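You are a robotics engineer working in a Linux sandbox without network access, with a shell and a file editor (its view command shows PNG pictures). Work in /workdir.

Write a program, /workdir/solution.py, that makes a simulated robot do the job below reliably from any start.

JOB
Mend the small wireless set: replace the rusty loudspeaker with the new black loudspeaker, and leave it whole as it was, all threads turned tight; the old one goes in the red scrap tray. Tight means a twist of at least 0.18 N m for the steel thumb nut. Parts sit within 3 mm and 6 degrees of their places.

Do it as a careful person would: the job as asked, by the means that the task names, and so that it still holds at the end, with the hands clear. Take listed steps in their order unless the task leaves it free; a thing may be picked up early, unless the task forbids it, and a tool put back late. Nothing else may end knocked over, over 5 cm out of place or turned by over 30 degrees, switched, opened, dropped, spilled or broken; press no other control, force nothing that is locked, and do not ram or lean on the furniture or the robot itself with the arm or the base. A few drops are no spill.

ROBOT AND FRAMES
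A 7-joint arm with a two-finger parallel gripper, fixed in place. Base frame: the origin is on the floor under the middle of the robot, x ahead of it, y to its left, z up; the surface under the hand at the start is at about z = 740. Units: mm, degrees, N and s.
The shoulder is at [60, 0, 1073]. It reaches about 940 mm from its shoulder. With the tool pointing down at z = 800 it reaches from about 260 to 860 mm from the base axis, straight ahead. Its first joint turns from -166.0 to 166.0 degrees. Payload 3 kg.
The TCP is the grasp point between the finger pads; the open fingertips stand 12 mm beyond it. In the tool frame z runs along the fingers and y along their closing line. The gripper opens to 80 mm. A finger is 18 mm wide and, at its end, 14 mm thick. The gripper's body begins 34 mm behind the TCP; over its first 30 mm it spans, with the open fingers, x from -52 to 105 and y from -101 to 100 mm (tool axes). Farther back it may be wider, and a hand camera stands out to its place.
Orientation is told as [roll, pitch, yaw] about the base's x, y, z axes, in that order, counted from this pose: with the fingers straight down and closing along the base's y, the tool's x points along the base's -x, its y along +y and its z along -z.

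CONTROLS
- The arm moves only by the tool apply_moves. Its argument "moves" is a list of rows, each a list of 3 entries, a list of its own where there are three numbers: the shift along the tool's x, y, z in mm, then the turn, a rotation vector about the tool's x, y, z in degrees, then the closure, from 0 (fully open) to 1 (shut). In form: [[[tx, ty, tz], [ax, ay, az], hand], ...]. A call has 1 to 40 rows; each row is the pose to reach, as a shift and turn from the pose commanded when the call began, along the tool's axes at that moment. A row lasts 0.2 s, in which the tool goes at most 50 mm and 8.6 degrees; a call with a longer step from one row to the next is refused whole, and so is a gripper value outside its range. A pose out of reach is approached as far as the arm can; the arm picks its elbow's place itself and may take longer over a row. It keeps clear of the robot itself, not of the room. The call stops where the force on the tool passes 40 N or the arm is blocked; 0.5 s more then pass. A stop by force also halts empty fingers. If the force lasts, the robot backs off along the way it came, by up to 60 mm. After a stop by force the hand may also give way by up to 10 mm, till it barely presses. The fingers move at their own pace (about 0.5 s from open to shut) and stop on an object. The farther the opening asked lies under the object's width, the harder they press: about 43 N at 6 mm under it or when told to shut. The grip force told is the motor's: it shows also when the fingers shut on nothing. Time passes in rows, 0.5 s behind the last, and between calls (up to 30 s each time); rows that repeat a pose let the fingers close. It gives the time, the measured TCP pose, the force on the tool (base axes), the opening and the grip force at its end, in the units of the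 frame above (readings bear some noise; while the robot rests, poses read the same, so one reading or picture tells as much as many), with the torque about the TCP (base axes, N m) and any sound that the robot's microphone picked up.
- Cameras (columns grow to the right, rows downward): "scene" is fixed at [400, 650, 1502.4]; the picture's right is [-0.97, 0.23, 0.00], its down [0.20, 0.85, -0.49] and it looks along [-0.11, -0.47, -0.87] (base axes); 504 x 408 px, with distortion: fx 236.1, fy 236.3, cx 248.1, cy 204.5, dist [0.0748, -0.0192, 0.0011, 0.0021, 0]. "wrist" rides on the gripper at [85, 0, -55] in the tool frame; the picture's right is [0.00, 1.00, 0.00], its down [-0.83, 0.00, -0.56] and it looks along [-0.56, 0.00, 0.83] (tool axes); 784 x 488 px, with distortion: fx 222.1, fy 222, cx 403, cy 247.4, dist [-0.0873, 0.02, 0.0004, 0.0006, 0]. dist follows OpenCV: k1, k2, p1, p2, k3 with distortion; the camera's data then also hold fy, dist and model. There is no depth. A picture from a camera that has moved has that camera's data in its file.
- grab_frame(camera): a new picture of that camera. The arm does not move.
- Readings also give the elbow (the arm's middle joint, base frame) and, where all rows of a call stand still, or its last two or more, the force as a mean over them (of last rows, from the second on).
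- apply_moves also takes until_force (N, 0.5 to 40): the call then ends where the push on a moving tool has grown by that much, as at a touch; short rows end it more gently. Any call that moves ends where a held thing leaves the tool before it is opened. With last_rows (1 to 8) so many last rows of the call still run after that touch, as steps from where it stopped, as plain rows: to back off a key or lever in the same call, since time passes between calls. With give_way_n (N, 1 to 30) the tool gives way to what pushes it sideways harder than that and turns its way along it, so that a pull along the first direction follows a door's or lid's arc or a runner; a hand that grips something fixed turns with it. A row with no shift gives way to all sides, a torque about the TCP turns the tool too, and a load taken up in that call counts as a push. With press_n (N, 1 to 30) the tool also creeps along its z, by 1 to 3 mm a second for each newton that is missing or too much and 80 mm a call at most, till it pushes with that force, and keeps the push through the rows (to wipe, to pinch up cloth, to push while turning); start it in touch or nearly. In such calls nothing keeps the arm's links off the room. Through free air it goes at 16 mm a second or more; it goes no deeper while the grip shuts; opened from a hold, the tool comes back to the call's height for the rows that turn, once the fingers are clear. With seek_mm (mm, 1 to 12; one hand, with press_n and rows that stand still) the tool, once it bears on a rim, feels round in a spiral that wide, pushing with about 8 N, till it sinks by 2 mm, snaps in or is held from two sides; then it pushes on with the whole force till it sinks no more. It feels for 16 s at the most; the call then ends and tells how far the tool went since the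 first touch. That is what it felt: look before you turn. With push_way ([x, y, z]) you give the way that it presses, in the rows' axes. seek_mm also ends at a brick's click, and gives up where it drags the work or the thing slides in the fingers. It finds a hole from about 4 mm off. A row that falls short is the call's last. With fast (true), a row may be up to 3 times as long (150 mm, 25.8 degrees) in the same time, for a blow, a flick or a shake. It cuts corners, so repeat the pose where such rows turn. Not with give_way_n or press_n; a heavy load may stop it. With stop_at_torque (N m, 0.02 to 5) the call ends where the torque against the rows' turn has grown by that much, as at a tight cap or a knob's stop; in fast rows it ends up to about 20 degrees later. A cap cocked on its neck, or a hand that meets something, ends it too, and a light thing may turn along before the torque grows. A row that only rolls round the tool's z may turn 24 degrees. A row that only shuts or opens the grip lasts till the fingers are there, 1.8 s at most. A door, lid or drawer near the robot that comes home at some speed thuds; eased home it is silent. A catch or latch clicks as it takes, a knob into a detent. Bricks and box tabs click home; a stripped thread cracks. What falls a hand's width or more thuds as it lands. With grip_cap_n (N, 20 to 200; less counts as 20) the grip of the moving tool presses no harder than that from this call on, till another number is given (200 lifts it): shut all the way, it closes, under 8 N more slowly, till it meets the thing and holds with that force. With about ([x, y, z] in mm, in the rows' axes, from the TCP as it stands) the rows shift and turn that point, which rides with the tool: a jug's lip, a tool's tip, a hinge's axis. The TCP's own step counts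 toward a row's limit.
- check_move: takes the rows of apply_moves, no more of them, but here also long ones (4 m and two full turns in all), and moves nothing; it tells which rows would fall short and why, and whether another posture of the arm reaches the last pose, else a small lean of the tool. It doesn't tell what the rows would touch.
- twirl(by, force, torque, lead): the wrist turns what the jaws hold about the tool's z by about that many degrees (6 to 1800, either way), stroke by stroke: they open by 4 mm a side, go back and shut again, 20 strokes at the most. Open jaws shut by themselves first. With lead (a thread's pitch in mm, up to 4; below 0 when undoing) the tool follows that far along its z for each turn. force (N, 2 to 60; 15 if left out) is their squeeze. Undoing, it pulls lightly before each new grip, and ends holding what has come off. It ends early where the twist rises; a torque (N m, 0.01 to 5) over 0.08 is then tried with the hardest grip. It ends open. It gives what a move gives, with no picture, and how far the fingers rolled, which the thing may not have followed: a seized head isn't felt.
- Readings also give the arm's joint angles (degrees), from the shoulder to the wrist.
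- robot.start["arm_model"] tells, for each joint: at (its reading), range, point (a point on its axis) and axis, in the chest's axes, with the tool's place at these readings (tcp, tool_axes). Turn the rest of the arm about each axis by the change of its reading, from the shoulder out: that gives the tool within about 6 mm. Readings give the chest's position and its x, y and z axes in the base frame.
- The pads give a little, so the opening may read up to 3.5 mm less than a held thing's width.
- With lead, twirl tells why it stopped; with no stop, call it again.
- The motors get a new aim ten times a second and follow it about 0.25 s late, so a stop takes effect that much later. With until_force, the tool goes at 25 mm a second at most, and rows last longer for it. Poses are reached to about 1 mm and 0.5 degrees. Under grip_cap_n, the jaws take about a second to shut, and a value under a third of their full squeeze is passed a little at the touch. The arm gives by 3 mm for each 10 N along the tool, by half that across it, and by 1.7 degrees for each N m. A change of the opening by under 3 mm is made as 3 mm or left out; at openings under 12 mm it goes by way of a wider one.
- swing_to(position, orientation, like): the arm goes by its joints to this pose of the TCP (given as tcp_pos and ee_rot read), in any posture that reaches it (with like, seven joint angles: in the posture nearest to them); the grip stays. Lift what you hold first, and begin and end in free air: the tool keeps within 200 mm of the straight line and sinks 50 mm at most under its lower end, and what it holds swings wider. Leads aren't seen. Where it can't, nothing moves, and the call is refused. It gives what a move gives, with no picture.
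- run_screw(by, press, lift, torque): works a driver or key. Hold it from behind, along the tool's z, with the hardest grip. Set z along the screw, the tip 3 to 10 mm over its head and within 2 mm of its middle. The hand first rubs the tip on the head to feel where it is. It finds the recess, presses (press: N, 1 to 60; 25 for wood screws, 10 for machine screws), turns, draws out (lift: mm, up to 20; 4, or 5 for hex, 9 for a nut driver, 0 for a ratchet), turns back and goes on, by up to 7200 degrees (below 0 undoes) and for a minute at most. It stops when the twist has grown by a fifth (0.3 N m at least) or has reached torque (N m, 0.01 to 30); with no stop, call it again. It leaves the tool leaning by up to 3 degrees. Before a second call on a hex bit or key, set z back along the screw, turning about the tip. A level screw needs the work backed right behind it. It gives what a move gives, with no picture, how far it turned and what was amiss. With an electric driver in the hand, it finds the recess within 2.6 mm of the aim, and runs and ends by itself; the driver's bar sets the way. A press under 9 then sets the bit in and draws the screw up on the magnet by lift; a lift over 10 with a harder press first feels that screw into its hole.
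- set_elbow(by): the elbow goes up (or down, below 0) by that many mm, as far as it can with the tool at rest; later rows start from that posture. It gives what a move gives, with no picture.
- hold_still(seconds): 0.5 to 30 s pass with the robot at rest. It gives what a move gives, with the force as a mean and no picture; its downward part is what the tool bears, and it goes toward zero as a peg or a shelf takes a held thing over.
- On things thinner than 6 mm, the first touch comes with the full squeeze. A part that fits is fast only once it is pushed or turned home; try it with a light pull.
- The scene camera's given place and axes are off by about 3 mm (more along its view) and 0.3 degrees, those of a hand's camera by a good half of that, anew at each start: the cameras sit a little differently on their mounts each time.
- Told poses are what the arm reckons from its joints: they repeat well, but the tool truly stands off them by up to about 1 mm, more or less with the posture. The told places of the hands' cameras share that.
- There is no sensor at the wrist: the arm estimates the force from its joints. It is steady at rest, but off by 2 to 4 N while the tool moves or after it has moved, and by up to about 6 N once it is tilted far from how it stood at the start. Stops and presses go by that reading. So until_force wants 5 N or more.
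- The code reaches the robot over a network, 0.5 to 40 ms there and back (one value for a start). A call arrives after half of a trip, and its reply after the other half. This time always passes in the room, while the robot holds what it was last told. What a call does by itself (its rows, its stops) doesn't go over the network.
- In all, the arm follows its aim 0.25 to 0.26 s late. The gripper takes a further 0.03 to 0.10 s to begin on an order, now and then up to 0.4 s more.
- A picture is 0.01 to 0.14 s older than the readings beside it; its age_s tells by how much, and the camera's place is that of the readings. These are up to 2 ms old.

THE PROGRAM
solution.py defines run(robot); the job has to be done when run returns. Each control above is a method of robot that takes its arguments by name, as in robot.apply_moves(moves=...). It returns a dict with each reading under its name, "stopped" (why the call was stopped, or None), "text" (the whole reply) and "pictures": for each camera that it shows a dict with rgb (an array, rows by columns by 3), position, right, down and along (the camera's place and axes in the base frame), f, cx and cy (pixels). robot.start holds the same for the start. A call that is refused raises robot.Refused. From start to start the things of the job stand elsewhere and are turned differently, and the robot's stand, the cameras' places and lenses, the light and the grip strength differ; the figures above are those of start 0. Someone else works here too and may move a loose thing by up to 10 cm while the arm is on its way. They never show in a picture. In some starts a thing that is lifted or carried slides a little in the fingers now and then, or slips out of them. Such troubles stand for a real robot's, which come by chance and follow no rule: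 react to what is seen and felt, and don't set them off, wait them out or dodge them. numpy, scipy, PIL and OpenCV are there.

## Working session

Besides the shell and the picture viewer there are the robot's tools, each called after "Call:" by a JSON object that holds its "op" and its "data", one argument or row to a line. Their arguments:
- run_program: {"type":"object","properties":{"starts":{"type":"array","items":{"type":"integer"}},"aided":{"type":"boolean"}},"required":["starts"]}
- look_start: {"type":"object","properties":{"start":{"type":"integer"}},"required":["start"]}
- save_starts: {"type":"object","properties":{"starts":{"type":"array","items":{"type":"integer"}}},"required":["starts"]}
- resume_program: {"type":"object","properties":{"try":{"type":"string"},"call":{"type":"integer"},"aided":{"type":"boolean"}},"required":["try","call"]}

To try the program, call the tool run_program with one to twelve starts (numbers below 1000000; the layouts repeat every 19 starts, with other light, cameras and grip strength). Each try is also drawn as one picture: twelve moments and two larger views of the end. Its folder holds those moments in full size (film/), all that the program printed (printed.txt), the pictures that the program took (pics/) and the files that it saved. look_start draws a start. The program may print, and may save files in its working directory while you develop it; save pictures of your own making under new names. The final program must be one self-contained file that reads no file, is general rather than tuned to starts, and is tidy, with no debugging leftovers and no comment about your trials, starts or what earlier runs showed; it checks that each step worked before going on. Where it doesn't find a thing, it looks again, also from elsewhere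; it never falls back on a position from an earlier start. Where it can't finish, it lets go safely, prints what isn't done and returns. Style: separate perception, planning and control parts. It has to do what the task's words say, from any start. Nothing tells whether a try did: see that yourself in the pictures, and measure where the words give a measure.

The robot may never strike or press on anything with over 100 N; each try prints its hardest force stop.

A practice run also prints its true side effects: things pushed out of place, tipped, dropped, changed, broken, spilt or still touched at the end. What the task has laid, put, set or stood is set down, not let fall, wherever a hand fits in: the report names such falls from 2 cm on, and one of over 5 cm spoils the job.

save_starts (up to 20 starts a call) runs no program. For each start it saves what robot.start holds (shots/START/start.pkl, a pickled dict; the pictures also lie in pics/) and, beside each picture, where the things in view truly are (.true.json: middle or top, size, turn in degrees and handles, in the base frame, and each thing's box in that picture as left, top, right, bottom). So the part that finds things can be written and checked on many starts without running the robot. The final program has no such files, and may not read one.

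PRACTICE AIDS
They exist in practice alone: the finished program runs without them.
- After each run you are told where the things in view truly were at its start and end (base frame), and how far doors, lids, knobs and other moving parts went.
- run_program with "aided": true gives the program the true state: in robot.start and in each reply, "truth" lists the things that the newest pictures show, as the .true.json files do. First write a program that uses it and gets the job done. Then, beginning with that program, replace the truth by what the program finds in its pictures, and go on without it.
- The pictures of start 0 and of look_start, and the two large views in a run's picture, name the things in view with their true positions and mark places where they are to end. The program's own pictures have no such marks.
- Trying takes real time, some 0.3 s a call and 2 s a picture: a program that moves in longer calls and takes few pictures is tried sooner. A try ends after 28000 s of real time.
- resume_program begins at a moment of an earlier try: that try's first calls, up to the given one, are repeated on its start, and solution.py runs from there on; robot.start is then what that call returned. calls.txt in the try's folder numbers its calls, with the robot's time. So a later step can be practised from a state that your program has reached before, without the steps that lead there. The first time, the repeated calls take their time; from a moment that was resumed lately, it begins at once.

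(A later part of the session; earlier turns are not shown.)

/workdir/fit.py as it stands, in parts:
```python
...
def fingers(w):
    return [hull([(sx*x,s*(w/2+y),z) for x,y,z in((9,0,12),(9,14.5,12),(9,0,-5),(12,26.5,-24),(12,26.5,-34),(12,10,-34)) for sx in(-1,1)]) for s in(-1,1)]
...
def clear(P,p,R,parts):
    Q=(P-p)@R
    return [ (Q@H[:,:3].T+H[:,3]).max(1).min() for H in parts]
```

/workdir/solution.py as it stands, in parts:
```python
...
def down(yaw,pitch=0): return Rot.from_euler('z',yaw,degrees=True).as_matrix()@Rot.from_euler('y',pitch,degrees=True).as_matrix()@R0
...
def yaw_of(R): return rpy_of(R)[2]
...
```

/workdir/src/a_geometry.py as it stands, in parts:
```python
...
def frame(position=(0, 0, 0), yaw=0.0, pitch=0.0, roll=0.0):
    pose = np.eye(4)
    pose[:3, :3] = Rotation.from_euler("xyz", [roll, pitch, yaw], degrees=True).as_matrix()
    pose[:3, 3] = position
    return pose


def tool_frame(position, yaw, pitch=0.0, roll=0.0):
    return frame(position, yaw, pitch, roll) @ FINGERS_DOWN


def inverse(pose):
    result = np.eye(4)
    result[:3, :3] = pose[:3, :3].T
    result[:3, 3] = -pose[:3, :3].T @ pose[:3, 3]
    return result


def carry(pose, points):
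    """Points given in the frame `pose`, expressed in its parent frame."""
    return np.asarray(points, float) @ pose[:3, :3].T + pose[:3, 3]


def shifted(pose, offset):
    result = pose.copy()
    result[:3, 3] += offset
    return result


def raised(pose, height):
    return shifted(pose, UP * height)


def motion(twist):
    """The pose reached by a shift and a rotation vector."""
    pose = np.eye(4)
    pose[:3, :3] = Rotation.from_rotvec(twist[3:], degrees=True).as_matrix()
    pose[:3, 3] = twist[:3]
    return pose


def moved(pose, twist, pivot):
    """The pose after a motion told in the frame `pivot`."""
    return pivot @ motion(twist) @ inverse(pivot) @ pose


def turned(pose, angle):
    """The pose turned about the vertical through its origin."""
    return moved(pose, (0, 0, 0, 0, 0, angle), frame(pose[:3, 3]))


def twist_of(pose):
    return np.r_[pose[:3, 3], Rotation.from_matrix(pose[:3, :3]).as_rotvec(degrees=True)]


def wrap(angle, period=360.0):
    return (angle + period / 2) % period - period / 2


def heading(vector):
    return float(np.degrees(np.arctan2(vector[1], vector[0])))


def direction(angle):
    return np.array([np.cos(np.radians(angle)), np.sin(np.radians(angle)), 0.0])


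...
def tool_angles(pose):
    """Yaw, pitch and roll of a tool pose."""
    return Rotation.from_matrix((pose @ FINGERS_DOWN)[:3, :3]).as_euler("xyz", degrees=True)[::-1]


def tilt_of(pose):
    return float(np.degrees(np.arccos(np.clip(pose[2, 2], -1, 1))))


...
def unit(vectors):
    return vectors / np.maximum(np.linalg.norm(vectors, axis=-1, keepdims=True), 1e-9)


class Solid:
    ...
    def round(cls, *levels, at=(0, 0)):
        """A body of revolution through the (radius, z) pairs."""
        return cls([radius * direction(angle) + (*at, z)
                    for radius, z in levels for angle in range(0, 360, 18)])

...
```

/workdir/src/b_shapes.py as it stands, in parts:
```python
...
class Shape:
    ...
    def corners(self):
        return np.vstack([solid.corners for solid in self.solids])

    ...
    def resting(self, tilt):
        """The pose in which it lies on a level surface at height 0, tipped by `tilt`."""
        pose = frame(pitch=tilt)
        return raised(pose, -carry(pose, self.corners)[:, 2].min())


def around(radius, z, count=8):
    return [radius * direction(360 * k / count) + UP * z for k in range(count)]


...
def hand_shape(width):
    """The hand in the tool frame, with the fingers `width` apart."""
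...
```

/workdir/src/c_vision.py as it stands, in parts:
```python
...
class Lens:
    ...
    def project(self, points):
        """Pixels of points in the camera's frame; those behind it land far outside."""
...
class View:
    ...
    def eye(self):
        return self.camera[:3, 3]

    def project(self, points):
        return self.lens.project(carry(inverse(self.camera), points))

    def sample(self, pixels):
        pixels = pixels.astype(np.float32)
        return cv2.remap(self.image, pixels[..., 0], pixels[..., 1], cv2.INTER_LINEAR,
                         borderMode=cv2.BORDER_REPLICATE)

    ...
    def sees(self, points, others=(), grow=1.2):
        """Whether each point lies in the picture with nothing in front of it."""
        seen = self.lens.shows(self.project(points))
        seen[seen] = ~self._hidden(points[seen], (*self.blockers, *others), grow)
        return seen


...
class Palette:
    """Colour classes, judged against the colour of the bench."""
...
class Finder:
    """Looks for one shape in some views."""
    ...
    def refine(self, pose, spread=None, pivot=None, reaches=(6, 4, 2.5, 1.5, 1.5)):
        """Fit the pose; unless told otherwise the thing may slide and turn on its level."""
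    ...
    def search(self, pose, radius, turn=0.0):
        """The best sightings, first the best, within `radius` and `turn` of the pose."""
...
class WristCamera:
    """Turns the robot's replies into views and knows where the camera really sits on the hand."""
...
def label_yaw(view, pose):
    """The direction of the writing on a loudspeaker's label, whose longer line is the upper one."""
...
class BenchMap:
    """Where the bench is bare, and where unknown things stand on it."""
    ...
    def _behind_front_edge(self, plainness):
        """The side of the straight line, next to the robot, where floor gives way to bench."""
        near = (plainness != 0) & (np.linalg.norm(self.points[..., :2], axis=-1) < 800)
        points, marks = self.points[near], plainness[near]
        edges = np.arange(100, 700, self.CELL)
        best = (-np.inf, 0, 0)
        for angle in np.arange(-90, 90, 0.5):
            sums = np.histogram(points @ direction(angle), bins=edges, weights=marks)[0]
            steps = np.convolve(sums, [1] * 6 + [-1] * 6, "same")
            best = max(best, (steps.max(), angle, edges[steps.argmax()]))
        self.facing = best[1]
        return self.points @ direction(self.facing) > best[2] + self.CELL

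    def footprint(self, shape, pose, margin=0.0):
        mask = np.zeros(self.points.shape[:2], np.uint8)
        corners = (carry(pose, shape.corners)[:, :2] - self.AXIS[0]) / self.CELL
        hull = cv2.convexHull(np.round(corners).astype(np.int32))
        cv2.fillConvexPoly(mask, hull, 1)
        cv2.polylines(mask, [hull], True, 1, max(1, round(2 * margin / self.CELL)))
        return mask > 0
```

View /workdir/v/a.png

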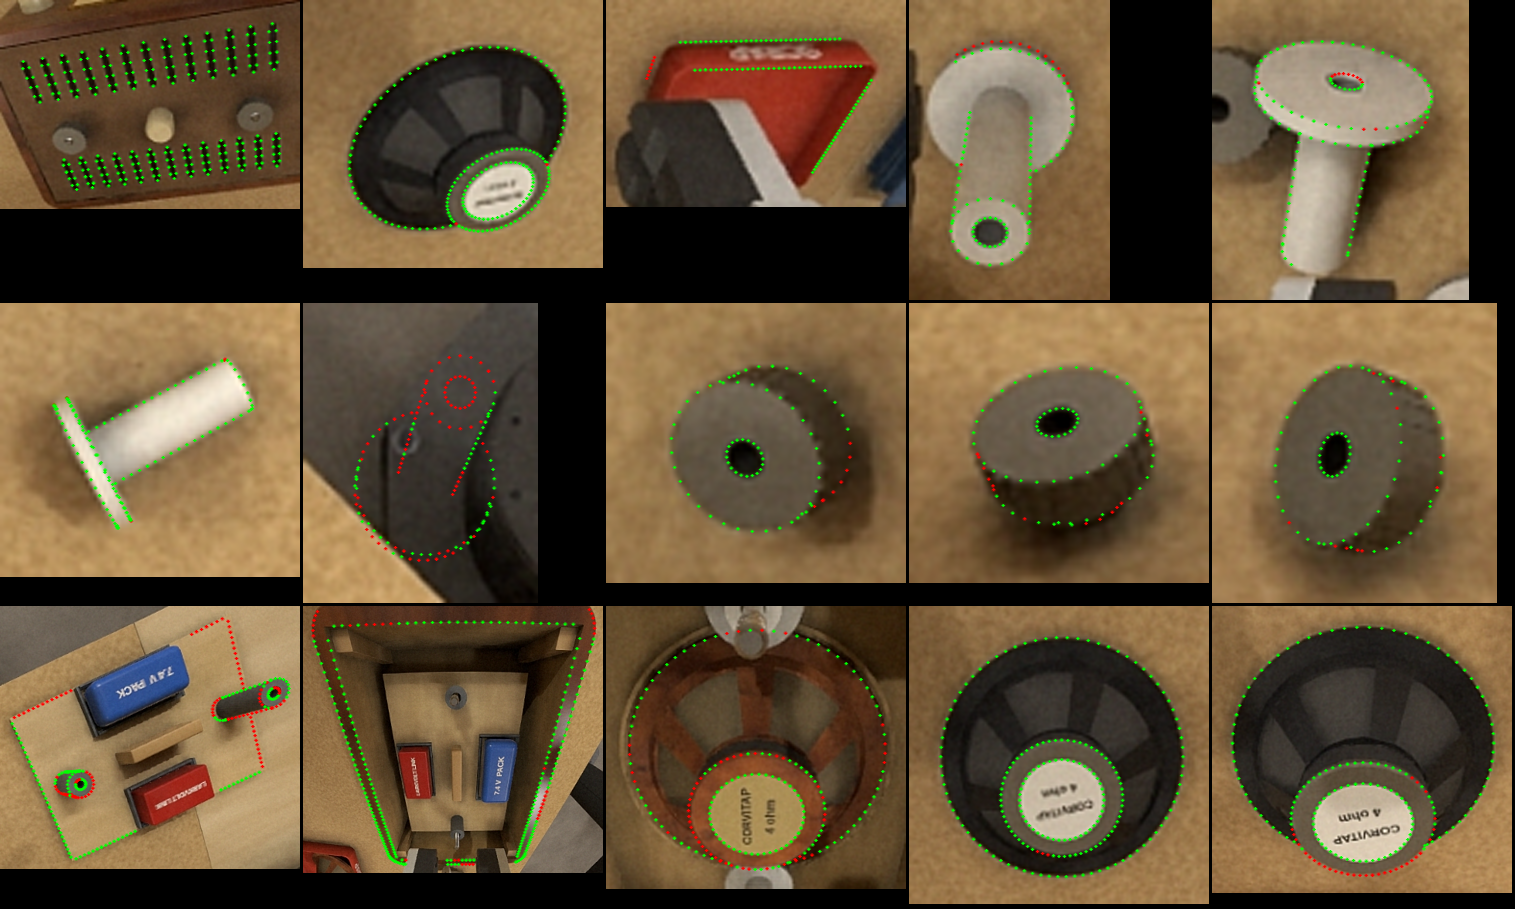

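```bash
cd /workdir; cat > src/d_planning.py <<'E'
# =============================================================================
# Planning
# =============================================================================

class Trouble(Exception):
    """A step could not be done."""


class Dropped(Trouble):
    """The held part has left the fingers."""


class Kinematics:
    """Joint angles for tool poses, with the elbow straight up."""

    STRETCH = 703.0              # longest distance from shoulder to wrist
    FREE = [0, 1, 3, 4, 5, 6]

    def __init__(self, start):
        model = start["arm_model"]
        self.points = np.array(model["point"]) + start["chest position"]
        self.axes = unit(np.array(model["axis"]))
        self.at, self.limits = np.array(model["at"]), np.array(model["range"])
        self.tool = tool_frame(start["tcp_pos"], *start["ee_rot"][::-1])
        self.foot = self.points[0] * (1, 1, 0)

    def polar(self, position):
        """Distance and bearing from the first joint's axis."""
        offset = (position - self.foot)[:2]
        return float(np.linalg.norm(offset)), heading(offset)

    def place(self, radius, bearing, height):
        return self.foot + radius * direction(bearing) + UP * height

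    def twist(self, tool):
        """Roughly the last joint's angle at this pose."""
        middle = self.limits[6].mean()
        return middle + wrap(self.polar(tool[:3, 3])[1] - tool_angles(tool)[0] - middle)

    def _chain(self, joints):
        turn, shift, points, axes = np.eye(3), np.zeros(3), [], []
        for point, axis, angle in zip(self.points, self.axes, np.radians(joints - self.at)):
            points.append(turn @ point + shift)
            axes.append(turn @ axis)
            turn = turn @ cv2.Rodrigues(axis * angle)[0]
            shift = points[-1] - turn @ point
        return turn @ self.tool[:3, :3], turn @ self.tool[:3, 3] + shift, np.array(points), np.array(axes)

    def posture(self, tool):
        """The joint angles that reach the pose with some room to spare, or None."""
        joints = np.array([self.polar(tool[:3, 3])[1], 25, 0, 90, 0, 65, self.twist(tool)], float)
        for _ in range(25):
            turn, position, points, axes = self._chain(joints)
            error = np.r_[tool[:3, 3] - position, 300 * cv2.Rodrigues(tool[:3, :3] @ turn.T)[0].ravel()]
            if np.linalg.norm(error) < 0.3:
                spare = np.minimum(joints - self.limits[:, 0], self.limits[:, 1] - joints).min()
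                return joints if spare > 8 and np.linalg.norm(points[4] - points[0]) < self.STRETCH else None
            slopes = np.c_[np.cross(axes, position - points), 300 * axes][self.FREE]
            step = np.degrees(np.linalg.solve(slopes @ slopes.T + 20 * np.eye(6), slopes @ error))
            joints[self.FREE] += step * min(1, 25 / np.abs(step).max())
        return None

    def drawn_in(self, tool):
        """The pose, brought toward the robot as far as needed to be in reach."""
        inward = -direction(self.polar(tool[:3, 3])[1])
        for distance in range(0, 400, 10):
            if self.posture(shifted(tool, inward * distance)) is not None:
                return shifted(tool, inward * distance)
        raise Trouble("a viewpoint is out of reach")


class Grip:
    """How a kind of part is held: TCP height over its foot, finger opening, width when shut."""

    def __init__(self, height, opening, width):
        self.height, self.opening, self.width = height, opening, width


GRIPS = {"nut": Grip(16.0, 44, 25.0), "cover": Grip(19.0, 44, 21.0), "shelf": Grip(25.0, 20, 9.5),
         "clamp": Grip(45.0, 28, 14.5), "speaker": Grip(49.0, 72, 51.0)}
CLAMP_PITCH, CLAMP_ROLL, CLAMP_BITE = 24.0, 13.5, 10.5
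SPEAKER_YAWS = (60, 120, 240, 300)    # tool yaws at which the hand fits into the cabinet


class Part:
    """A loose thing.  `seat` is its pose in the cabinet, where `seated` says it is now."""

    def __init__(self, name, shape, pose, seat=None, seated=False):
        self.name, self.shape, self.pose, self.seat, self.seated = name, shape, pose, seat, seated
        self.kind = shape.name
        self.grip = GRIPS.get(self.kind)
        self.in_hand = None       # its pose in the tool frame while it is held


def clamp_grip(pose, yaw, roll=0.0):
    """The tool pose that holds the top of a clamp's tube and leans away from the stud above it.

    Returns the pose and the middle of the gripped length.
    """
    pivot = carry(pose, (0, 0, 48 - CLAMP_BITE / 2))
    in_tool = np.array([2.5, 0, 12]) + tool_frame((0, 0, 0), 0, CLAMP_PITCH)[2, :3] * CLAMP_BITE / 2
    tool = tool_frame((0, 0, 0), yaw, CLAMP_PITCH, roll)
    return shifted(tool, pivot - carry(tool, in_tool)), pivot


class Scene:
    """What is where, and the choices that follow from it."""

    def __init__(self, kinematics):
        self.kinematics = kinematics
        self.parts = []
        self.cabinet = self.bench = None
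        self.clutter = np.empty((0, 3))

    def add(self, name, shape, pose):
        self.parts.append(Part(name, shape, pose))
        return self.parts[-1]

    def add_seated(self, name, shape, along=0.0):
        seat = frame((along, 0, SEATS[shape.name]))
        self.parts.append(Part(name, shape, self.cabinet.pose @ seat, seat, seated=True))
        return self.parts[-1]

    def place_cabinet(self, pose):
        self.cabinet.pose = pose
        for part in self.parts:
            if part.seated:
                part.pose = pose @ part.seat

    def set_bench(self, bench):
        self.bench = bench
        cells = bench.points[bench.cluttered][::2]
        self.clutter = np.vstack([cells + UP * height for height in (15, 45, 75, 105)])

    def things(self, *skipped):
        """(shape, pose) of all that lies about."""
        return [(part.shape, part.pose) for part in self.parts if part not in skipped and part.in_hand is None]

    def clearance(self, tool, width, *skipped):
        """The room between the hand and everything else but the table."""
        clouds = [carry(pose, shape.cloud) for shape, pose in self.things(*skipped)
                  if gap(pose, tool) < shape.extent + 150]
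        points = carry(inverse(tool), np.vstack(clouds + [self.clutter]))
        points = points[(np.abs(points[:, :2]).max(axis=1) < 140) & (points[:, 2] < 45)]
        if not len(points):
            return 30.0
        return min(30.0, hand_shape(width).distance(points).min(), CAMERA.distance(points).min())

    def choose(self, options, width, skipped=(), now=None, least=1.0):
        """The best of the (penalty, tool poses) options; all its poses are in reach and clear."""
        ranked = []
        for penalty, tools in options:
            room = min(self.clearance(tool, width, *skipped) for tool in tools)
            twists = np.array([self.kinematics.twist(tool) for tool in tools])
            cost = penalty - min(room, 20) + 0.1 * np.maximum(np.abs(twists + 45) - 110, 0).sum()
            cost += 0.02 * np.abs(np.diff(np.r_[twists[0] if now is None else self.kinematics.twist(now), twists])).sum()
            if room >= least:
                ranked.append((cost, len(ranked), tools))
        for _, _, tools in sorted(ranked):
            if all(self.kinematics.posture(raised(tool, lift)) is not None for tool in tools for lift in (0, 90)):
                return tools
        return None

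    def upright_grips(self, part, pose):
        """(penalty, tool pose) for the ways to hold a part that stands at `pose`."""
        position = carry(pose, UP * part.grip.height)
        if part.kind == "clamp":
            return [(0, clamp_grip(pose, yaw)[0]) for yaw in range(0, 360, 15)]
        if part.kind == "shelf":
            turns = [(0, 0), (0, 180)]
        elif part.kind == "cover":
            turns = [(0.5 * abs(off), side + off) for side in (90, 270) for off in (0, -20, 20, -45, 45)]
        else:
            turns = [(0, turn) for turn in range(0, 360, 15)]
        return [(penalty, tool_frame(position, yaw_of(pose) + turn)) for penalty, turn in turns]

    def speaker_grips(self):
        position = carry(self.cabinet.pose, UP * (SEATS["speaker"] + GRIPS["speaker"].height))
        return [tool_frame(position, yaw_of(self.cabinet.pose) + turn, 2.0) for turn in SPEAKER_YAWS]

    def grip_for_removal(self, part, now):
        if part.kind == "nut":
            position = carry(part.pose, UP * part.grip.height)
            options = [(0, [tool_frame(position, self.kinematics.polar(position)[1] - 95)])]
        elif part.kind == "clamp":
            outward = yaw_of(self.cabinet.pose) + (0 if part.seat[0, 3] > 0 else 180)
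            options = [(abs(swing - 125), [clamp_grip(part.pose, outward - side * swing, side * CLAMP_ROLL)[0]])
                       for side in (-1, 1) for swing in (125, 121, 129)]
        elif part.kind == "speaker":
            options = [(0, [tool]) for tool in self.speaker_grips()]
        else:
            options = [(penalty, [tool]) for penalty, tool in self.upright_grips(part, part.pose)]
        stack = [other for other in self.parts if other.seated] + [self.cabinet]
        return self._first(self.choose(options, part.grip.opening, stack, now), part)

    def grip_for_fitting(self, part, now):
        """A grip on a parked part that also suits its seat."""
        seat = self.cabinet.pose @ part.seat
        grips = self.upright_grips(part, part.pose)
        if part.kind == "speaker":
            options = [(0, [part.pose @ inverse(seat) @ tool, tool]) for tool in self.speaker_grips()]
        elif part.shape.symmetry:
            options = [(penalty, [tool, seat @ inverse(part.pose) @ tool]) for penalty, tool in grips]
        else:
            options = [(penalty, [tool]) for penalty, tool in grips]
        return self._first(self.choose(options, part.grip.opening, [part], now, least=-2.0), part)

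    def grip_anyhow(self, part, now):
        options = [(penalty, [tool]) for penalty, tool in self.upright_grips(part, part.pose)]
        return self._first(self.choose(options, part.grip.opening, [part], now), part)

    @staticmethod
    def _first(tools, part):
        if tools is None:
            raise Trouble(f"the hand cannot get at the {part.name}")
        return tools[0]

    def fitting_turn(self, part, now):
        """By how much a held round part is best turned on its seat, and how near to it the hand can bring it."""
        seat = self.cabinet.pose @ part.seat
        tools = [turned(seat, turn) @ inverse(part.in_hand) for turn in range(0, 360, 5)]
        for height in range(0, 40, 2):
            if part.kind == "nut":
                options = [(0.1 * abs(self.kinematics.twist(tool) + 60), [raised(tool, 6)]) for tool in tools[::3]]
            else:
                options = [(0, [raised(tool, height)]) for tool in tools]
            chosen = self.choose(options, part.grip.opening, now=now, least=1.0)
            if chosen:
                return wrap(yaw_of(inverse(seat) @ chosen[0] @ part.in_hand)), height
        raise Trouble(f"the hand cannot bring the {part.name} to its seat")

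    def tray_spots(self, tray):
        """(penalty, position) of places for a loudspeaker in the tray."""
        inward = -direction(self.kinematics.polar(tray.pose[:3, 3])[1])
        return [(0.3 * shift, tray.pose[:3, 3] + inward * shift + UP * 4) for shift in (0, 7)]

    def parking_poses(self, part, waiting, avoid=()):
        """Poses on bare bench for a part, the best first, leaving room for those still waiting."""
        bench = self.bench
        free = bench.bare.copy()
        for shape, pose in [*self.things(part), *avoid]:
            free &= ~bench.footprint(shape, pose, 15)
        for other in sorted(waiting, key=lambda other: -other.shape.extent):
            if other.shape.extent > part.shape.extent:
                for pose in self._spots(other, free)[:1]:
                    free &= ~bench.footprint(other.shape, pose, 10)
        return self._spots(part, free)

    def _spots(self, part, free):
        bench = self.bench
        radius = np.linalg.norm((bench.points - self.kinematics.foot)[..., :2], axis=-1)
        to_cabinet = cv2.distanceTransform((~bench.footprint(CABINET, self.cabinet.pose)).astype(np.uint8),
                                           cv2.DIST_L2, 5) * bench.CELL
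        small = part.shape.extent < 100
        cost = (0.1 if small else -0.01) * to_cabinet + 0.5 * np.maximum(130 - to_cabinet, 0) + 0.2 * np.maximum(radius - 650, 0)
        cost += 60 * cv2.blur(bench.mat.astype(np.float32), (21, 21))
        room = cv2.distanceTransform(free.astype(np.uint8), cv2.DIST_L2, 5) * bench.CELL
        spots = []
        for yaw in bench.facing + np.arange(0, 180, 15 if part.shape.symmetry else 180):
            middle, size = len(bench.AXIS) // 2, int(part.shape.extent / bench.CELL) + 2
            kernel = bench.footprint(part.shape, frame(yaw=yaw))[middle - size:middle + size + 1, middle - size:middle + size + 1]
            margin = cv2.erode(room, kernel.astype(np.uint8))
            total = np.where((margin > 8) & (radius > 330) & (radius < 740),
                             cost + 1.5 * np.maximum((45 if small else 25) - margin, 0), np.inf)[::2, ::2]
            for index in np.argsort(total, axis=None)[:600:4]:
                if np.isfinite(total.flat[index]):
                    spots.append((total.flat[index], *bench.points[::2, ::2].reshape(-1, 3)[index], yaw))
        return [frame(spot[1:4], spot[4]) for spot in sorted(spots)[:300]]

    def parking_pose(self, part, waiting, now, avoid=()):
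        """Where to set a held part down."""
        turns = range(0, 360, 180 if part.shape.symmetry else 15)
        for least in (12.0, 4.0):
            for pose in self.parking_poses(part, waiting, avoid):
                options = [(0, [turned(pose, turn) @ inverse(part.in_hand)]) for turn in turns]
                chosen = self.choose(options, part.grip.opening, now=now, least=least)
                if chosen:
                    return chosen[0] @ part.in_hand
        raise Trouble(f"there is no room to set the {part.name} down")


E
cat > src/e_control.py <<'E'
# =============================================================================
# Control
# =============================================================================

def fractions(rows):
    """Shares of a move after each row, for a move worth `rows` full rows that starts and ends gently."""
    if rows <= 1:
        return np.ones(1)
    ends = [0.35, 0.7] if rows > 3 else [0.5]
    speeds = np.array(ends + [1.0] * max(0, int(np.ceil(rows - 2 * sum(ends)))) + ends[::-1])
    return np.cumsum(speeds) / speeds.sum()


def straight(start, end, step=40.0, turn=8.0):
    twist = twist_of(inverse(start) @ end)
    rows = max(np.linalg.norm(twist[:3]) / step, np.linalg.norm(twist[3:]) / turn)
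    return [start @ motion(twist * share) for share in fractions(rows)]


class Arm:
    """Moves the tool to poses given in the base frame."""

    FULL_GRIP = 200
    CLEAR = TABLE + STUD_TOP + 30       # things are carried with their foot at this height

    def __init__(self, robot, kinematics):
        self.robot, self.kinematics = robot, kinematics
        self.reading = robot.start
        self.aim = self.pose            # the pose last commanded
        self.closure = 0.0
        self.holding = None             # the finger width that shows the held part is still there

    @property
    def pose(self):
        return tool_frame(self.reading["tcp_pos"], *self.reading["ee_rot"][::-1])

    @property
    def width(self):
        return self.reading["grip_width"]

    def _take_reading(self, reply):
        """Keep the reply; tells whether the call was stopped."""
        self.reading = reply
        if reply["stopped"]:
            self.aim = self.pose
        if self.holding and self.width < self.holding - 5:
            self.holding = None
            raise Dropped("the part has left the fingers")
        return bool(reply["stopped"])

    def follow(self, poses, **options):
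        """Go through the poses, one a row; tells whether the last one was reached without a stop."""
        while poses:
            twists = [twist_of(inverse(self.aim) @ pose) for pose in poses[:40]]
            count = next((k for k, twist in enumerate(twists) if np.linalg.norm(twist[3:]) > 170), len(twists))
            rows = [[twist[:3].tolist(), twist[3:].tolist(), self.closure] for twist in twists[:count]]
            self.aim, poses = poses[count - 1], poses[count:]
            if self._take_reading(self.robot.apply_moves(moves=rows, **options)):
                return False
        return True

    def move(self, target, step=30.0):
        """A move through free air."""
        self._insist(self.follow(straight(self.aim, target, step) + [target]), target)

    def _insist(self, finished, target):
        if not finished or np.linalg.norm(self.pose[:3, 3] - target[:3, 3]) > 8:
            self.aim = self.pose
            raise Trouble("the arm was stopped on its way")

    def feel(self, target, force, step=2.0):
        """A move that ends at a touch; tells whether there was one."""
        return not self.follow(straight(self.aim, target, step, turn=3.0), until_force=force)

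    def settle(self, target, hop=8.0, within=0.3):
        """Come down exactly to the target, making up for the joints' friction by small hops."""
        self.move(raised(target, hop))
        for attempt in range(3):
            if attempt:
                self.aim = self.pose
                self.follow(straight(self.aim, raised(target, hop), 10))
            else:
                self.aim = self.pose
            self.follow(straight(self.aim, target, 10))
            if gap(self.pose, target) < within:
                break
        self.aim = raised(target, self.pose[2, 3] - target[2, 3])

    def travel(self, target, hanging=12.0):
        """Up, across and down to the target, with something `hanging` that far under the TCP."""
        start = self.aim
        if gap(start, target) < 25 and np.linalg.norm(twist_of(inverse(start) @ target)[3:]) < 10:
            return self.move(target, 40)
        height = self.CLEAR + hanging + (0 if self.holding else 45)
        first, last = (raised(pose, max(0, height - pose[2, 3])) for pose in (start, target))
        if self.kinematics.posture(last) is None:
            last = self.kinematics.drawn_in(last)
        poses = straight(start, first) if first[2, 3] > start[2, 3] + 1 else []
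        if self.holding:
            poses += self._arc(first, last)
        else:
            self._insist(self.follow(poses), first)
            self._swing(last)
            poses = []
        if np.linalg.norm(last[:3, 3] - target[:3, 3]) > 1:
            poses += straight(last, target)
        self._insist(self.follow(poses + [target]), target)

    def _swing(self, target):
        reply = self.robot.swing_to(position=target[:3, 3].tolist(), orientation=tool_angles(target)[::-1].tolist(),
                                    like=self.kinematics.posture(target).tolist())
        self.aim = target
        self._insist(not self._take_reading(reply), target)

    def _arc(self, start, end):
        """A path round the robot's base on which the last joint stays within its range."""
        ends = np.array([[*self.kinematics.polar(pose[:3, 3]), pose[2, 3], self.kinematics.twist(pose),
                          *tool_angles(pose)[1:]] for pose in (start, end)])

        def between(share):
            radius, bearing, height, twist, pitch, roll = ends[0] + share * (ends[1] - ends[0])
            return tool_frame(self.kinematics.place(radius, bearing, height), bearing - twist, pitch, roll)

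        samples = [between(share) for share in np.linspace(0, 1, 21)]
        steps = np.array([twist_of(inverse(a) @ b) for a, b in zip(samples, samples[1:])])
        rows = 20 * max(np.linalg.norm(steps[:, :3], axis=1).max() / 44, np.linalg.norm(steps[:, 3:], axis=1).max() / 8.2)
        return [between(share) for share in fractions(rows)]

    def open(self, width):
        self.holding = None
        if abs(self.closure - (1 - width / 80)) > 1e-3:
            self.closure = 1 - width / 80
            self.follow([self.aim])

    def shut(self, expected, force=FULL_GRIP):
        """Shut the fingers; tells whether they hold something of the expected width."""
        self.closure = 1.0
        self.follow([self.aim], grip_cap_n=force)
        if self.width > expected + 2.5:
            self.follow([self.aim] * 3)
        self.holding = expected if abs(self.width - expected) < 2.5 else None
        return self.holding is not None

    def roll(self, angle, advance=0.0, step=24.0, **options):
        """Turn about the tool's z while advancing along it; returns the angle turned and whether it was stopped."""
        count = max(1, int(np.ceil(abs(angle) / step)))
        rows = [[[0, 0, advance * k / count], [0, 0, angle * k / count], self.closure] for k in range(1, count + 1)]
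        before = self.reading["joint angles"][6]
        self.aim = self.aim @ motion((0, 0, advance, 0, 0, angle))
        stopped = self._take_reading(self.robot.apply_moves(moves=rows, **options))
        return (self.reading["joint angles"][6] - before if stopped else angle), stopped

    def roll_room(self):
        """How far the tool may roll backward and forward."""
        return self.kinematics.limits[6] + (16, -16) - self.reading["joint angles"][6]

    def tighten(self, torque):
        """Turn the nut between the fingers up to the torque; tells whether it was reached."""
        self.holding = None
        reply = self.robot.twirl(by=200, force=30, torque=torque, lead=1)
        self.reading, self.closure = reply, 1 - reply["grip_width"] / 80
        self.aim = self.pose
        return "torque asked" in (reply["stopped"] or "")


E
cat > src/f_job.py <<'E'
# =============================================================================
# The job
# =============================================================================

SURE, LIKELY = 0.62, 0.45        # ratings at which a sighting is taken at once, or for want of better
THREAD_RISE = 6.0                # a nut comes off after rising this far, one mm a turn
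NUT_TORQUE = 0.3
LOOK_HEIGHT = TABLE + 220
PROBES = [np.zeros(3)] + [radius * direction(360 * (k + 0.5 * (radius > 2)) / count)
                          for radius, count in ((1.5, 6), (2.9, 10)) for k in range(count)]


class Job:
    def __init__(self, robot):
        self.robot = robot
        self.kinematics = Kinematics(robot.start)
        self.arm = Arm(robot, self.kinematics)
        self.camera = WristCamera(robot.start)
        self.scene = Scene(self.kinematics)
        self.palette = None
        self.held = None
        self.waiting = []            # parts that will still need a parking place

    # ---- looking ------------------------------------------------------------

    def look(self):
        return self.camera.view(self.robot.grab_frame(camera="wrist"))

    def look_from(self, position, twist=0.0, pitch=0.0):
        yaw = self.kinematics.polar(position)[1] - twist
        self.arm.travel(self.kinematics.drawn_in(tool_frame(position, yaw, pitch)))
        return self.look()

    def finder(self, views, part):
        others = self.scene.things(part, *(self.scene.parts if part is self.scene.cabinet else ()))
        if part is self.scene.cabinet:
            others += [(other.shape, other.pose) for other in self.scene.parts if other.seated and other.kind == "nut"]
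        if self.held not in (None, part):
            for view in views:
                view.blockers[1:] = [(self.held.shape, view.tool @ self.held.in_hand)]
        return Finder(views, part.shape, self.palette, others)

    def survey(self):
        """Find the set, calibrate the camera on it, then find the rest and map the bench."""
        kinematics, scene = self.kinematics, self.scene
        bearings = [-15, 30, 75]
        if kinematics.polar(self.arm.pose[:3, 3])[1] > 30:
            bearings.reverse()
        self.arm.open(80)
        views = [self.look_from(kinematics.place(430, bearing, TABLE + 320)) for bearing in bearings]
        cover = self.scan(views, COVER, TABLE + SEATS["cover"], 0.75)
        scene.cabinet = scene.add("cabinet", CABINET, raised(cover, -SEATS["cover"]))
        self.cover = scene.add_seated("back cover", COVER)
        self.nuts = [scene.add_seated("thumb nut", NUT, side * STUD_U) for side in (-1, 1)]
        self.calibrate()
        for view in views:
            view.camera = view.tool @ self.camera.mount
        border = carry(scene.cabinet.pose, [point for radius in (170, 190, 210) for point in around(radius, 0, 60)])
        self.palette = Palette(np.vstack([view.sample(view.project(border)[None])[0][view.sees(border, scene.things())]
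                                          for view in views]))
        self.new = scene.add("new loudspeaker", NEW_SPEAKER, self.scan(views, NEW_SPEAKER, TABLE, SURE))
        self.tray = scene.add("scrap tray", TRAY, self.scan(views, TRAY, TABLE, LIKELY))
        scene.set_bench(BenchMap(views, self.palette, scene.things()))

    def scan(self, views, shape, height, enough):
        """Search the whole bench for a shape, adding views until it is found."""
        further = [(600, bearing) for bearing in (50, 10, -30, 90)] + [(430, -60), (430, 120)]
        sightings = []
        while True:
            for view in views[len(sightings):]:
                ahead = self.kinematics.place(620, self.kinematics.polar(view.tool[:3, 3])[1], height)
                finder = Finder([view], shape, self.palette, self.scene.things())
                sightings.append(finder.search(frame(ahead), 380, shape.symmetry / 2)[0])
            best = max(sightings, key=lambda sighting: sighting.rating)
            if best.rating >= enough:
                return best.pose
            if not further:
                raise Trouble(f"the {shape.name} was not found")
            views.append(self.look_from(self.kinematics.place(*further.pop(0), TABLE + 320)))

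    def calibrate(self):
        """Look at the cover's slots from all round to learn where the camera sits."""
        scene = self.scene
        for _ in range(3):
            views = []
            for along, height, twist, pitch in ((0, 230, 0, 25), (50, 190, 90, 0), (0, 200, 0, -15), (-50, 190, 0, 0),
                                                (-50, 190, -90, 0), (50, 190, -180, 0)):
                views.append(self.look_from(carry(scene.cabinet.pose, (along, 0, height)), twist, pitch))
            finder = self.finder(views[-1:], self.cover)
            pose = finder.search(self.cover.pose, 140, 20)[0].pose
            mount = self.camera.mount
            sighting = self.camera.calibrate(views, COVER, pose, finder.others)
            scene.place_cabinet(frame((*sighting.pose[:2, 3], TABLE), yaw_of(sighting.pose)))
            if sighting.rating > 0.8:
                return
            self.camera.mount = mount
        raise Trouble("the camera could not be calibrated")

    def spot(self, part, view, radius=130):
        """Update a part's pose from a view, if it shows there."""
        if part.seated:
            return self.spot_seated(part, view)
        finder = self.finder([view], part)
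        best = finder.search(part.pose, 20, 6 if part.shape.symmetry else 0)[0]
        if best.rating < SURE:
            for tilt in part.shape.tilts:
                guess = frame((*part.pose[:2, 3], TABLE), yaw_of(part.pose)) @ part.shape.resting(tilt)
                turn = part.shape.symmetry / 2 if tilt % 180 == 0 else 180
                found = [sighting for sighting in finder.search(guess, radius, turn) if self.plausible(part, sighting.pose)]
                best = max([best] + found, key=lambda sighting: sighting.rating)
        if best.rating >= LIKELY:
            part.pose = best.pose
        return best.rating >= LIKELY

    def plausible(self, part, pose):
        """A part lies on the bench and not inside something else."""
        return self.scene.bench.holds(pose) and all(
            gap(pose, other.pose) > 20 for other in self.scene.parts if other is not part and other.in_hand is None)

    def spot_seated(self, part, view):
        if not self.spot_cabinet(view):
            return False
        sighting = self.finder([view], part).refine(part.pose, (2, 2, 0, 0, 0, 1 if part.shape.symmetry else 0))
        if sighting.rating >= LIKELY and gap(sighting.pose, part.pose) < 3:
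            part.pose = sighting.pose
        return True

    def spot_cabinet(self, view):
        """Update the cabinet's pose, going by the cover while that is on."""
        scene = self.scene
        mark = self.cover if self.cover.seated else scene.cabinet
        finder = self.finder([view], mark)
        if mark is self.cover:
            finder.others = [(NUT, nut.pose) for nut in self.nuts if nut.seated]
        best = finder.search(mark.pose, 25, 3)[0]
        if best.rating < (0.9 if mark is self.cover else 0.75):
            best = max([best, finder.search(mark.pose, 140, 45)[0]], key=lambda sighting: sighting.rating)
        if best.rating >= SURE:
            scene.place_cabinet(frame((*best.pose[:2, 3], TABLE), yaw_of(best.pose)))
        return best.rating >= SURE

    def locate(self, part):
        """Find a part from where the hand is, or else from other viewpoints."""
        if self.spot(part, self.look()):
            return
        self.arm.open(80)
        centre = part.pose[:3, 3] * (1, 1, 0)
        for height, twist, pitch in ((220, 0, 10), (220, -150, 10), (300, -70, 15), (300, 70, 15)):
            if self.spot(part, self.look_from(centre + UP * (TABLE + height), twist, pitch), radius=height):
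                return
        raise Trouble(f"the {part.name} was not found")

    def measure_held(self, view):
        """Update where the held part sits between the fingers."""
        part = self.held
        finder = Finder([view], part.shape, self.palette, [(CABINET, self.scene.cabinet.pose)])
        pose = view.tool @ part.in_hand
        upright = frame(carry(view.tool, (0, 0, 6)), tool_angles(view.tool)[0])
        turn = {"cover": 8, "shelf": 0.5}.get(part.kind, 0)
        best = finder.refine(pose, (2, 0.5, 0.4, 0.3, 0.7, turn), upright)
        if best.rating < 0.7:
            starts = [moved(pose, (0, 0, -slide, 0, tip, 0), upright) for slide in (0, 4, 8) for tip in (0, -8, 8)]
            if part.kind == "cover":
                starts += [turned(raised(pose, -slide), angle) for slide in (0, 5) for angle in (-8, -4, 4, 8)]
            loose = max((finder.refine(start, (4, 0.5, 4, 0.5, 5, turn), upright, (9, 6, 4, 2.5, 1.5, 1.5)) for start in starts),
                        key=lambda sighting: sighting.rating)
            if loose.rating > best.rating + 0.06:
                best = loose
        if best.rating >= 0.35:
            part.in_hand = inverse(view.tool) @ best.pose
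        return best.rating

    def sits_right(self, part):
        """Look whether a part that was let go lies on its seat."""
        view = self.look()
        part.seated = True
        part.pose = seat = self.scene.cabinet.pose @ part.seat
        sighting = self.finder([view], part).refine(seat, (1.5, 1.5, 3, 1, 1, 2 if part.shape.symmetry else 0))
        offset = twist_of(inverse(seat) @ sighting.pose)
        return sighting.rating >= LIKELY and np.linalg.norm(offset[:3]) < 3 and np.linalg.norm(offset[3:]) < 4

    # ---- handling -----------------------------------------------------------

    def reach_for(self, part, choose):
        """Bring the open fingers round a part, following it if it is moved meanwhile."""
        arm = self.arm
        tool = choose(part, arm.aim)
        low = max(TABLE + STUD_TOP + 26 - tool[2, 3], 30) if part.seated else 30
        high = LOOK_HEIGHT - tool[2, 3] if part.seated else 110
        grip = inverse(part.pose) @ tool
        arm.open(part.grip.opening)
        for height in (high, low):
            before = part.pose
            hover = raised(part.pose @ grip, height)
            arm.travel(self.kinematics.drawn_in(hover) if height == high else hover)
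            parked_at = arm.aim
            self.locate(part)
            change = twist_of(inverse(before) @ part.pose)
            if arm.aim is not parked_at or np.linalg.norm(change[:3]) > 10 or np.linalg.norm(change[3:]) > 8:
                return False
        tool = part.pose @ grip
        if gap(arm.aim, tool) > 1.5:
            arm.move(raised(tool, low))
        touched = arm.feel(raised(tool, 10), 9, step=5)
        if not touched:
            arm.aim = arm.pose
            touched = arm.feel(tool, 9, step=3) and arm.pose[2, 3] > tool[2, 3] + 2
        if touched:
            arm.move(raised(arm.aim, tool[2, 3] + low - arm.aim[2, 3]))
        return not touched

    def take(self, part, choose):
        """Grip a part where it lies."""
        arm = self.arm
        for _ in range(8):
            if self.reach_for(part, choose):
                if arm.shut(part.grip.width):
                    self.hold(part)
                    return
                arm.open(part.grip.opening)
                arm.move(raised(arm.aim, 90))
        raise Trouble(f"the {part.name} could not be gripped")

    def hold(self, part):
        part.in_hand = inverse(self.arm.pose) @ part.pose
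        part.in_hand[1, 3] = 0.0
        part.seated = False
        self.held = part

    def let_go(self, rise):
        part, self.held = self.held, None
        part.pose, part.in_hand = self.arm.pose @ part.in_hand, None
        self.arm.open(part.grip.opening)
        self.arm.move(raised(self.arm.aim, rise))

    def carry_to(self, pose):
        """Bring the held part to a pose."""
        part = self.held
        tool = pose @ inverse(part.in_hand)
        self.arm.travel(tool, hanging=max(12, tool[2, 3] - carry(pose, part.shape.corners)[:, 2].min()))

    def set_down(self, pose):
        """Put the held part on a surface; tells whether it met that at the right height."""
        arm, part = self.arm, self.held
        self.carry_to(raised(pose, 45))
        self.measure_held(self.look())
        tool = pose @ inverse(part.in_hand)
        if not arm.feel(raised(tool, 7), 8, step=5):
            arm.feel(raised(tool, -5), 5, step=1.5)
        if arm.pose[2, 3] > tool[2, 3] + 5:
            arm.move(raised(tool, 60))
            return False
        self.let_go(90)
        part.pose = pose
        return True

    def park(self):
        """Set the held part down on bare bench."""
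        part, avoid = self.held, []
        self.waiting = [other for other in self.waiting if other is not part]
        for _ in range(4):
            pose = self.scene.parking_pose(part, self.waiting, self.arm.aim, avoid)
            if self.set_down(pose):
                return self.locate(part)
            avoid.append((part.shape, pose))
        raise Trouble(f"the {part.name} could not be set down")

    def lift_out(self):
        """Draw the held part up until it is clear of the studs."""
        arm, part = self.arm, self.held
        rise = TABLE + STUD_TOP + 12 - (arm.pose @ part.in_hand)[2, 3]
        if arm.feel(raised(arm.aim, rise), 16, step=5):
            raise Trouble(f"the {part.name} does not come free")

    def find_way_in(self, entry, seat):
        """Feel the held part past the point, `entry` over its seat, where it has to be lined up.

        `seat()` gives the seat's pose.  Returns the tool's pose for the part on its seat.
        """
        arm, part = self.arm, self.held
        top = TABLE + STUD_TOP - seat()[2, 3]
        for _ in range(3):
            before = self.scene.cabinet.pose
            self.carry_to(raised(seat(), top + 65))
            view = self.look()
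            self.measure_held(view)
            self.spot_cabinet(view)
            if gap(before, self.scene.cabinet.pose) < 10:
                break
        self.carry_to(raised(seat(), top + 14))
        if entry < top and arm.feel(raised(seat(), entry + 14) @ inverse(part.in_hand), 9, step=5):
            raise Trouble(f"something is in the way of the {part.name}")
        for number, offset in enumerate(PROBES):
            if number % 3 == 0:
                view = self.look()
                self.measure_held(view)
                self.refine_cabinet(view)
            tool = shifted(seat() @ inverse(part.in_hand), offset)
            arm.settle(raised(tool, entry + 3))
            arm.feel(raised(tool, entry - 6), 6, step=1.5)
            if arm.pose[2, 3] < tool[2, 3] + entry - 2.8:
                return tool
            arm.move(raised(arm.aim, 10))
        raise Trouble(f"the {part.name} does not go onto its seat")

    def refine_cabinet(self, view):
        scene = self.scene
        sighting = self.finder([view], scene.cabinet).refine(scene.cabinet.pose, (0.4, 0.4, 0, 0, 0, 0.15), reaches=(3, 2, 1.5))
        if sighting.rating >= LIKELY and not self.cover.seated:
            scene.place_cabinet(sighting.pose)

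    # ---- the steps ----------------------------------------------------------

    def nut_rise(self, nut, near):
        """How high the nut between the open fingers stands over its seat."""
        seat = self.scene.cabinet.pose @ nut.seat
        finder = Finder([self.look()], NUT, self.palette)
        starts = [raised(seat, rise) for rise in (near, 0, 3, THREAD_RISE)]
        best = max((finder.refine(start, (0.5, 0.5, 3, 0, 0, 0)) for start in starts), key=lambda sighting: sighting.rating)
        return best.pose[2, 3] - seat[2, 3] if best.rating >= 0.35 else None

    def unscrew(self, nut):
        """Turn the gripped nut until it is loose on its stud."""
        arm = self.arm
        rise, checked = 0.0, False
        for _ in range(20):
            angle = max(arm.roll_room()[0], -290)
            lift = np.clip(THREAD_RISE - rise, 0, -angle / 360)
            turned_by, _ = arm.roll(angle, -lift)
            rise -= turned_by / 360
            if rise > THREAD_RISE + 0.8 and checked:
                return
            arm.open(36)
            if rise > THREAD_RISE - 1.5 and not checked:
                seen = self.nut_rise(nut, rise)
                checked = seen is not None and seen > rise - 0.8
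                if seen is not None and not checked:
                    arm.move(raised(arm.aim, seen - min(rise, THREAD_RISE)))
                    rise = seen
            arm.roll(-turned_by)
            if not arm.shut(nut.grip.width, 30):
                break
        raise Trouble("a thumb nut does not come off")

    def screw_down(self, nut):
        """Turn the nut, which rests on its stud between the fingers, down and tight."""
        arm = self.arm
        seat = self.scene.cabinet.pose @ nut.seat
        rise = THREAD_RISE
        self.held, nut.in_hand = None, None
        for _ in range(20):
            angle = min(arm.roll_room()[1], 290)
            turned_by, stopped = arm.roll(angle, min(angle / 360, rise + 0.3), stop_at_torque=NUT_TORQUE, grip_cap_n=25)
            rise = max(rise - turned_by / 360, 0)
            arm.open(36)
            if stopped or rise == 0:
                seen = self.nut_rise(nut, rise)
                rise = rise if seen is None else max(seen, 0)
            axis = carry(seat, UP * (rise + nut.grip.height - 0.5))
            arm.move(shifted(arm.aim, axis - arm.aim[:3, 3]))
            arm.roll(max(arm.roll_room()[0], -290))
            if rise < 0.7 and (stopped or rise < 0.3) and arm.tighten(NUT_TORQUE):
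                arm.open(nut.grip.opening)
                arm.move(raised(arm.aim, 60))
                return
            if not arm.shut(nut.grip.width, 25):
                break
        raise Trouble("a thumb nut could not be turned tight")

    def remove(self, part):
        """Take a part out of the cabinet and keep it in the hand."""
        arm = self.arm
        self.take(part, self.scene.grip_for_removal)
        if part.kind == "nut":
            self.unscrew(part)
            part.in_hand = inverse(arm.pose) @ frame(carry(arm.pose, UP * part.grip.height))
            arm.shut(part.grip.width)
        elif part.kind == "clamp":
            level, pivot = clamp_grip(part.pose, tool_angles(arm.aim)[0])
            swing = twist_of(inverse(frame(pivot)) @ level @ inverse(arm.aim) @ frame(pivot))
            arm.follow([raised(moved(arm.aim, swing * share, frame(pivot)), (CLAMP_BITE + 11) * share)
                        for share in (1 / 3, 2 / 3, 1)])
            part.in_hand = inverse(level) @ raised(part.pose, -4)
        self.lift_out()
        self.measure_held(self.look())

    def scrap(self):
        """Lay the held loudspeaker in the tray."""
        scene, part = self.scene, self.held

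        def places(in_hand):
            return [(penalty, [frame(position, yaw) @ inverse(in_hand)])
                    for penalty, position in scene.tray_spots(self.tray) for yaw in range(0, 360, 15)]

        def leaning_grip(part, now):
            outward = self.kinematics.polar(self.tray.pose[:3, 3])[1]
            options = []
            for lean in (0, 6, 12, 18, 24, 30):
                grip = tool_frame(UP * (part.grip.height - 0.1 * lean), 0, lean)
                options += [(2 * lean + penalty, [turned(part.pose, yaw) @ grip, frame(position, outward + 180 + swing) @ grip])
                            for penalty, position in scene.tray_spots(self.tray) for swing in (0, 20) for yaw in range(0, 360, 30)]
            return scene._first(scene.choose(options, part.grip.opening, [part], now), part)

        chosen = scene.choose(places(part.in_hand), part.grip.opening, now=self.arm.aim)
        if chosen is None:
            self.park()
            self.take(part, leaning_grip)
            self.arm.move(raised(self.arm.aim, 40))
            chosen = scene.choose(places(part.in_hand), part.grip.opening, now=self.arm.aim)
        if chosen is None or not self.set_down(chosen[0] @ part.in_hand):
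            raise Trouble("the old loudspeaker could not be laid in the tray")

    def fit(self, part):
        """Bring a part from the bench to its seat."""
        arm, scene = self.arm, self.scene
        if part.kind == "speaker":
            self.reach_over(part)
        self.take(part, scene.grip_for_fitting)
        arm.move(raised(arm.aim, 25))
        turn, short = (0, 0) if part.shape.symmetry or part.kind == "speaker" else scene.fitting_turn(part, arm.aim)
        entry = 4.0 if part.kind == "speaker" else STUD_TOP - SEATS[part.kind]
        tool = self.find_way_in(entry, lambda: turned(scene.cabinet.pose @ part.seat, turn))
        if part.kind == "nut":
            arm.feel(raised(tool, THREAD_RISE - 3), 6, step=1.5)
            self.screw_down(part)
        else:
            if part.kind != "speaker" and not arm.feel(raised(tool, short + 6), 14, step=5):
                arm.feel(raised(tool, short or -4), 7, step=1.5)
            self.let_go(TABLE + STUD_TOP + 60 - arm.aim[2, 3])
        if not self.sits_right(part):
            print(f"the {part.name} does not sit right")

    def reach_over(self, speaker):
        """Find a loudspeaker and the direction of its label."""
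        self.arm.open(80)
        view = self.look_from(carry(speaker.pose, UP * 130), 0, 20)
        self.locate(speaker)
        speaker.pose = frame(speaker.pose[:3, 3], label_yaw(view, speaker.pose))

    def run(self):
        scene = self.scene
        self.survey()
        self.shelf = Part("shelf", SHELF, None)
        self.waiting = [self.cover, self.shelf, *self.nuts]
        for part in (*self.nuts, self.cover):
            self.remove(part)
            self.park()
        self.arm.open(80)
        view = self.look_from(carry(scene.cabinet.pose, UP * 220))
        self.spot_cabinet(view)
        self.waiting = []
        shelf = scene.add_seated("shelf", SHELF)
        finder = self.finder([view], shelf)
        turn = max((0, 180), key=lambda turn: finder.refine(turned(shelf.pose, turn)).rating)
        shelf.seat = turned(shelf.seat, turn)
        shelf.pose = scene.cabinet.pose @ shelf.seat
        self.remove(shelf)
        self.park()
        clamps = [scene.add_seated("clamp", CLAMP, side * STUD_U) for side in (-1, 1)]
        old = scene.add_seated("old loudspeaker", OLD_SPEAKER)
        for clamp in clamps:
            self.remove(clamp)
            self.park()
        self.arm.open(80)
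        view = self.look_from(carry(scene.cabinet.pose, UP * 170), 0, 25)
        self.spot(old, view)
        self.new.seat = turned(old.seat, label_yaw(view, old.pose) - yaw_of(scene.cabinet.pose))
        self.spot(self.tray, self.look_from(carry(self.tray.pose, UP * 260)))
        self.remove(old)
        self.scrap()
        self.look()
        for part in (self.new, *clamps[::-1], shelf, self.cover, *self.nuts):
            self.fit(part)
        self.arm.open(80)
        self.look_from(carry(scene.cabinet.pose, UP * 260))


def run(robot):
    job = Job(robot)
    try:
        job.run()
    except Trouble as trouble:
        print("Not done:", trouble)
E
python3 - <<'E'
s=open('/workdir/src/c_vision.py').read()
s=s.replace('''    def footprint(self, shape, pose, margin=0.0):''','''    def holds(self, pose):
        """Whether the pose is over the bench."""
        return pose[:3, 3] @ direction(self.facing) > self.front - 10

    def footprint(self, shape, pose, margin=0.0):''')
s=s.replace('''        self.facing = best[1]
        return self.points @ direction(self.facing) > best[2] + self.CELL''','''        _, self.facing, self.front = best
        return self.points @ direction(self.facing) > self.front + self.CELL''')
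open('/workdir/src/c_vision.py','w').write(s)
E
cat > src/z_dev.py <<'E'


# ---- development logging
import pickle, time, traceback
np.set_printoptions(suppress=True, precision=2, linewidth=220)
TRUE={'nut':'steel thumb nut','cover':'midget back cover','shelf':'plywood shelf','clamp':'white speaker clamp','speaker':'loudspeaker','tray':'red scrap tray','cabinet':'midget radio cabinet'}
class Tap:
    def __init__(s,r): s.r=r; s.start=r.start; s.Refused=r.Refused; s.n=0; s.pics=[]; s.last=r.start; s.f=open('calls.log','w'); s.job=None; s.truth=[]
    def __getattr__(s,name):
        def call(**kw):
            rep=getattr(s.r,name)(**kw); s.n+=1; s.last=rep; s.truth=rep.get('truth',[])
            o={k:v for k,v in kw.items() if k not in('moves','like','camera','position','orientation')}
            s.f.write(f"{s.n} {name[:5]} {len(kw.get('moves',()))} {o} t{rep['t']} {rep['tcp_pos']} {rep['ee_rot']} F{rep['wrist_force']} T{rep['wrist_torque']} w{rep['grip_width']} J{np.round(rep['joint angles']).astype(int).tolist()} {(rep['stopped'] or '')[:90]}\n"); s.f.flush()
            if name=='grab_frame':
                m={k:v for k,v in rep.items() if k!='pictures'}; m['pictures']={'wrist':{k:v for k,v in rep['pictures']['wrist'].items() if k!='rgb'}}; j=s.job
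                m.update(n=s.n,mount=j.camera.mount,bench=j.palette.bench if j.palette else None,parts=[(p.name,p.pose,p.in_hand,p.seated) for p in j.scene.parts])
                s.pics.append(m)
            return rep
        return call
    def say(s,*a):
        print(f"[{s.n} t{s.last['t']:.0f} p{len(s.pics)-1}]",*a); s.f.write('   # '+' '.join(map(str,a))+'\n')
    def err(s,part,pose):
        c=carry(pose,(0,0,(part.shape.corners[:,2].max())/2))
        if part.kind=='cabinet': T=[t for t in s.truth if t['name']==TRUE['cabinet']]
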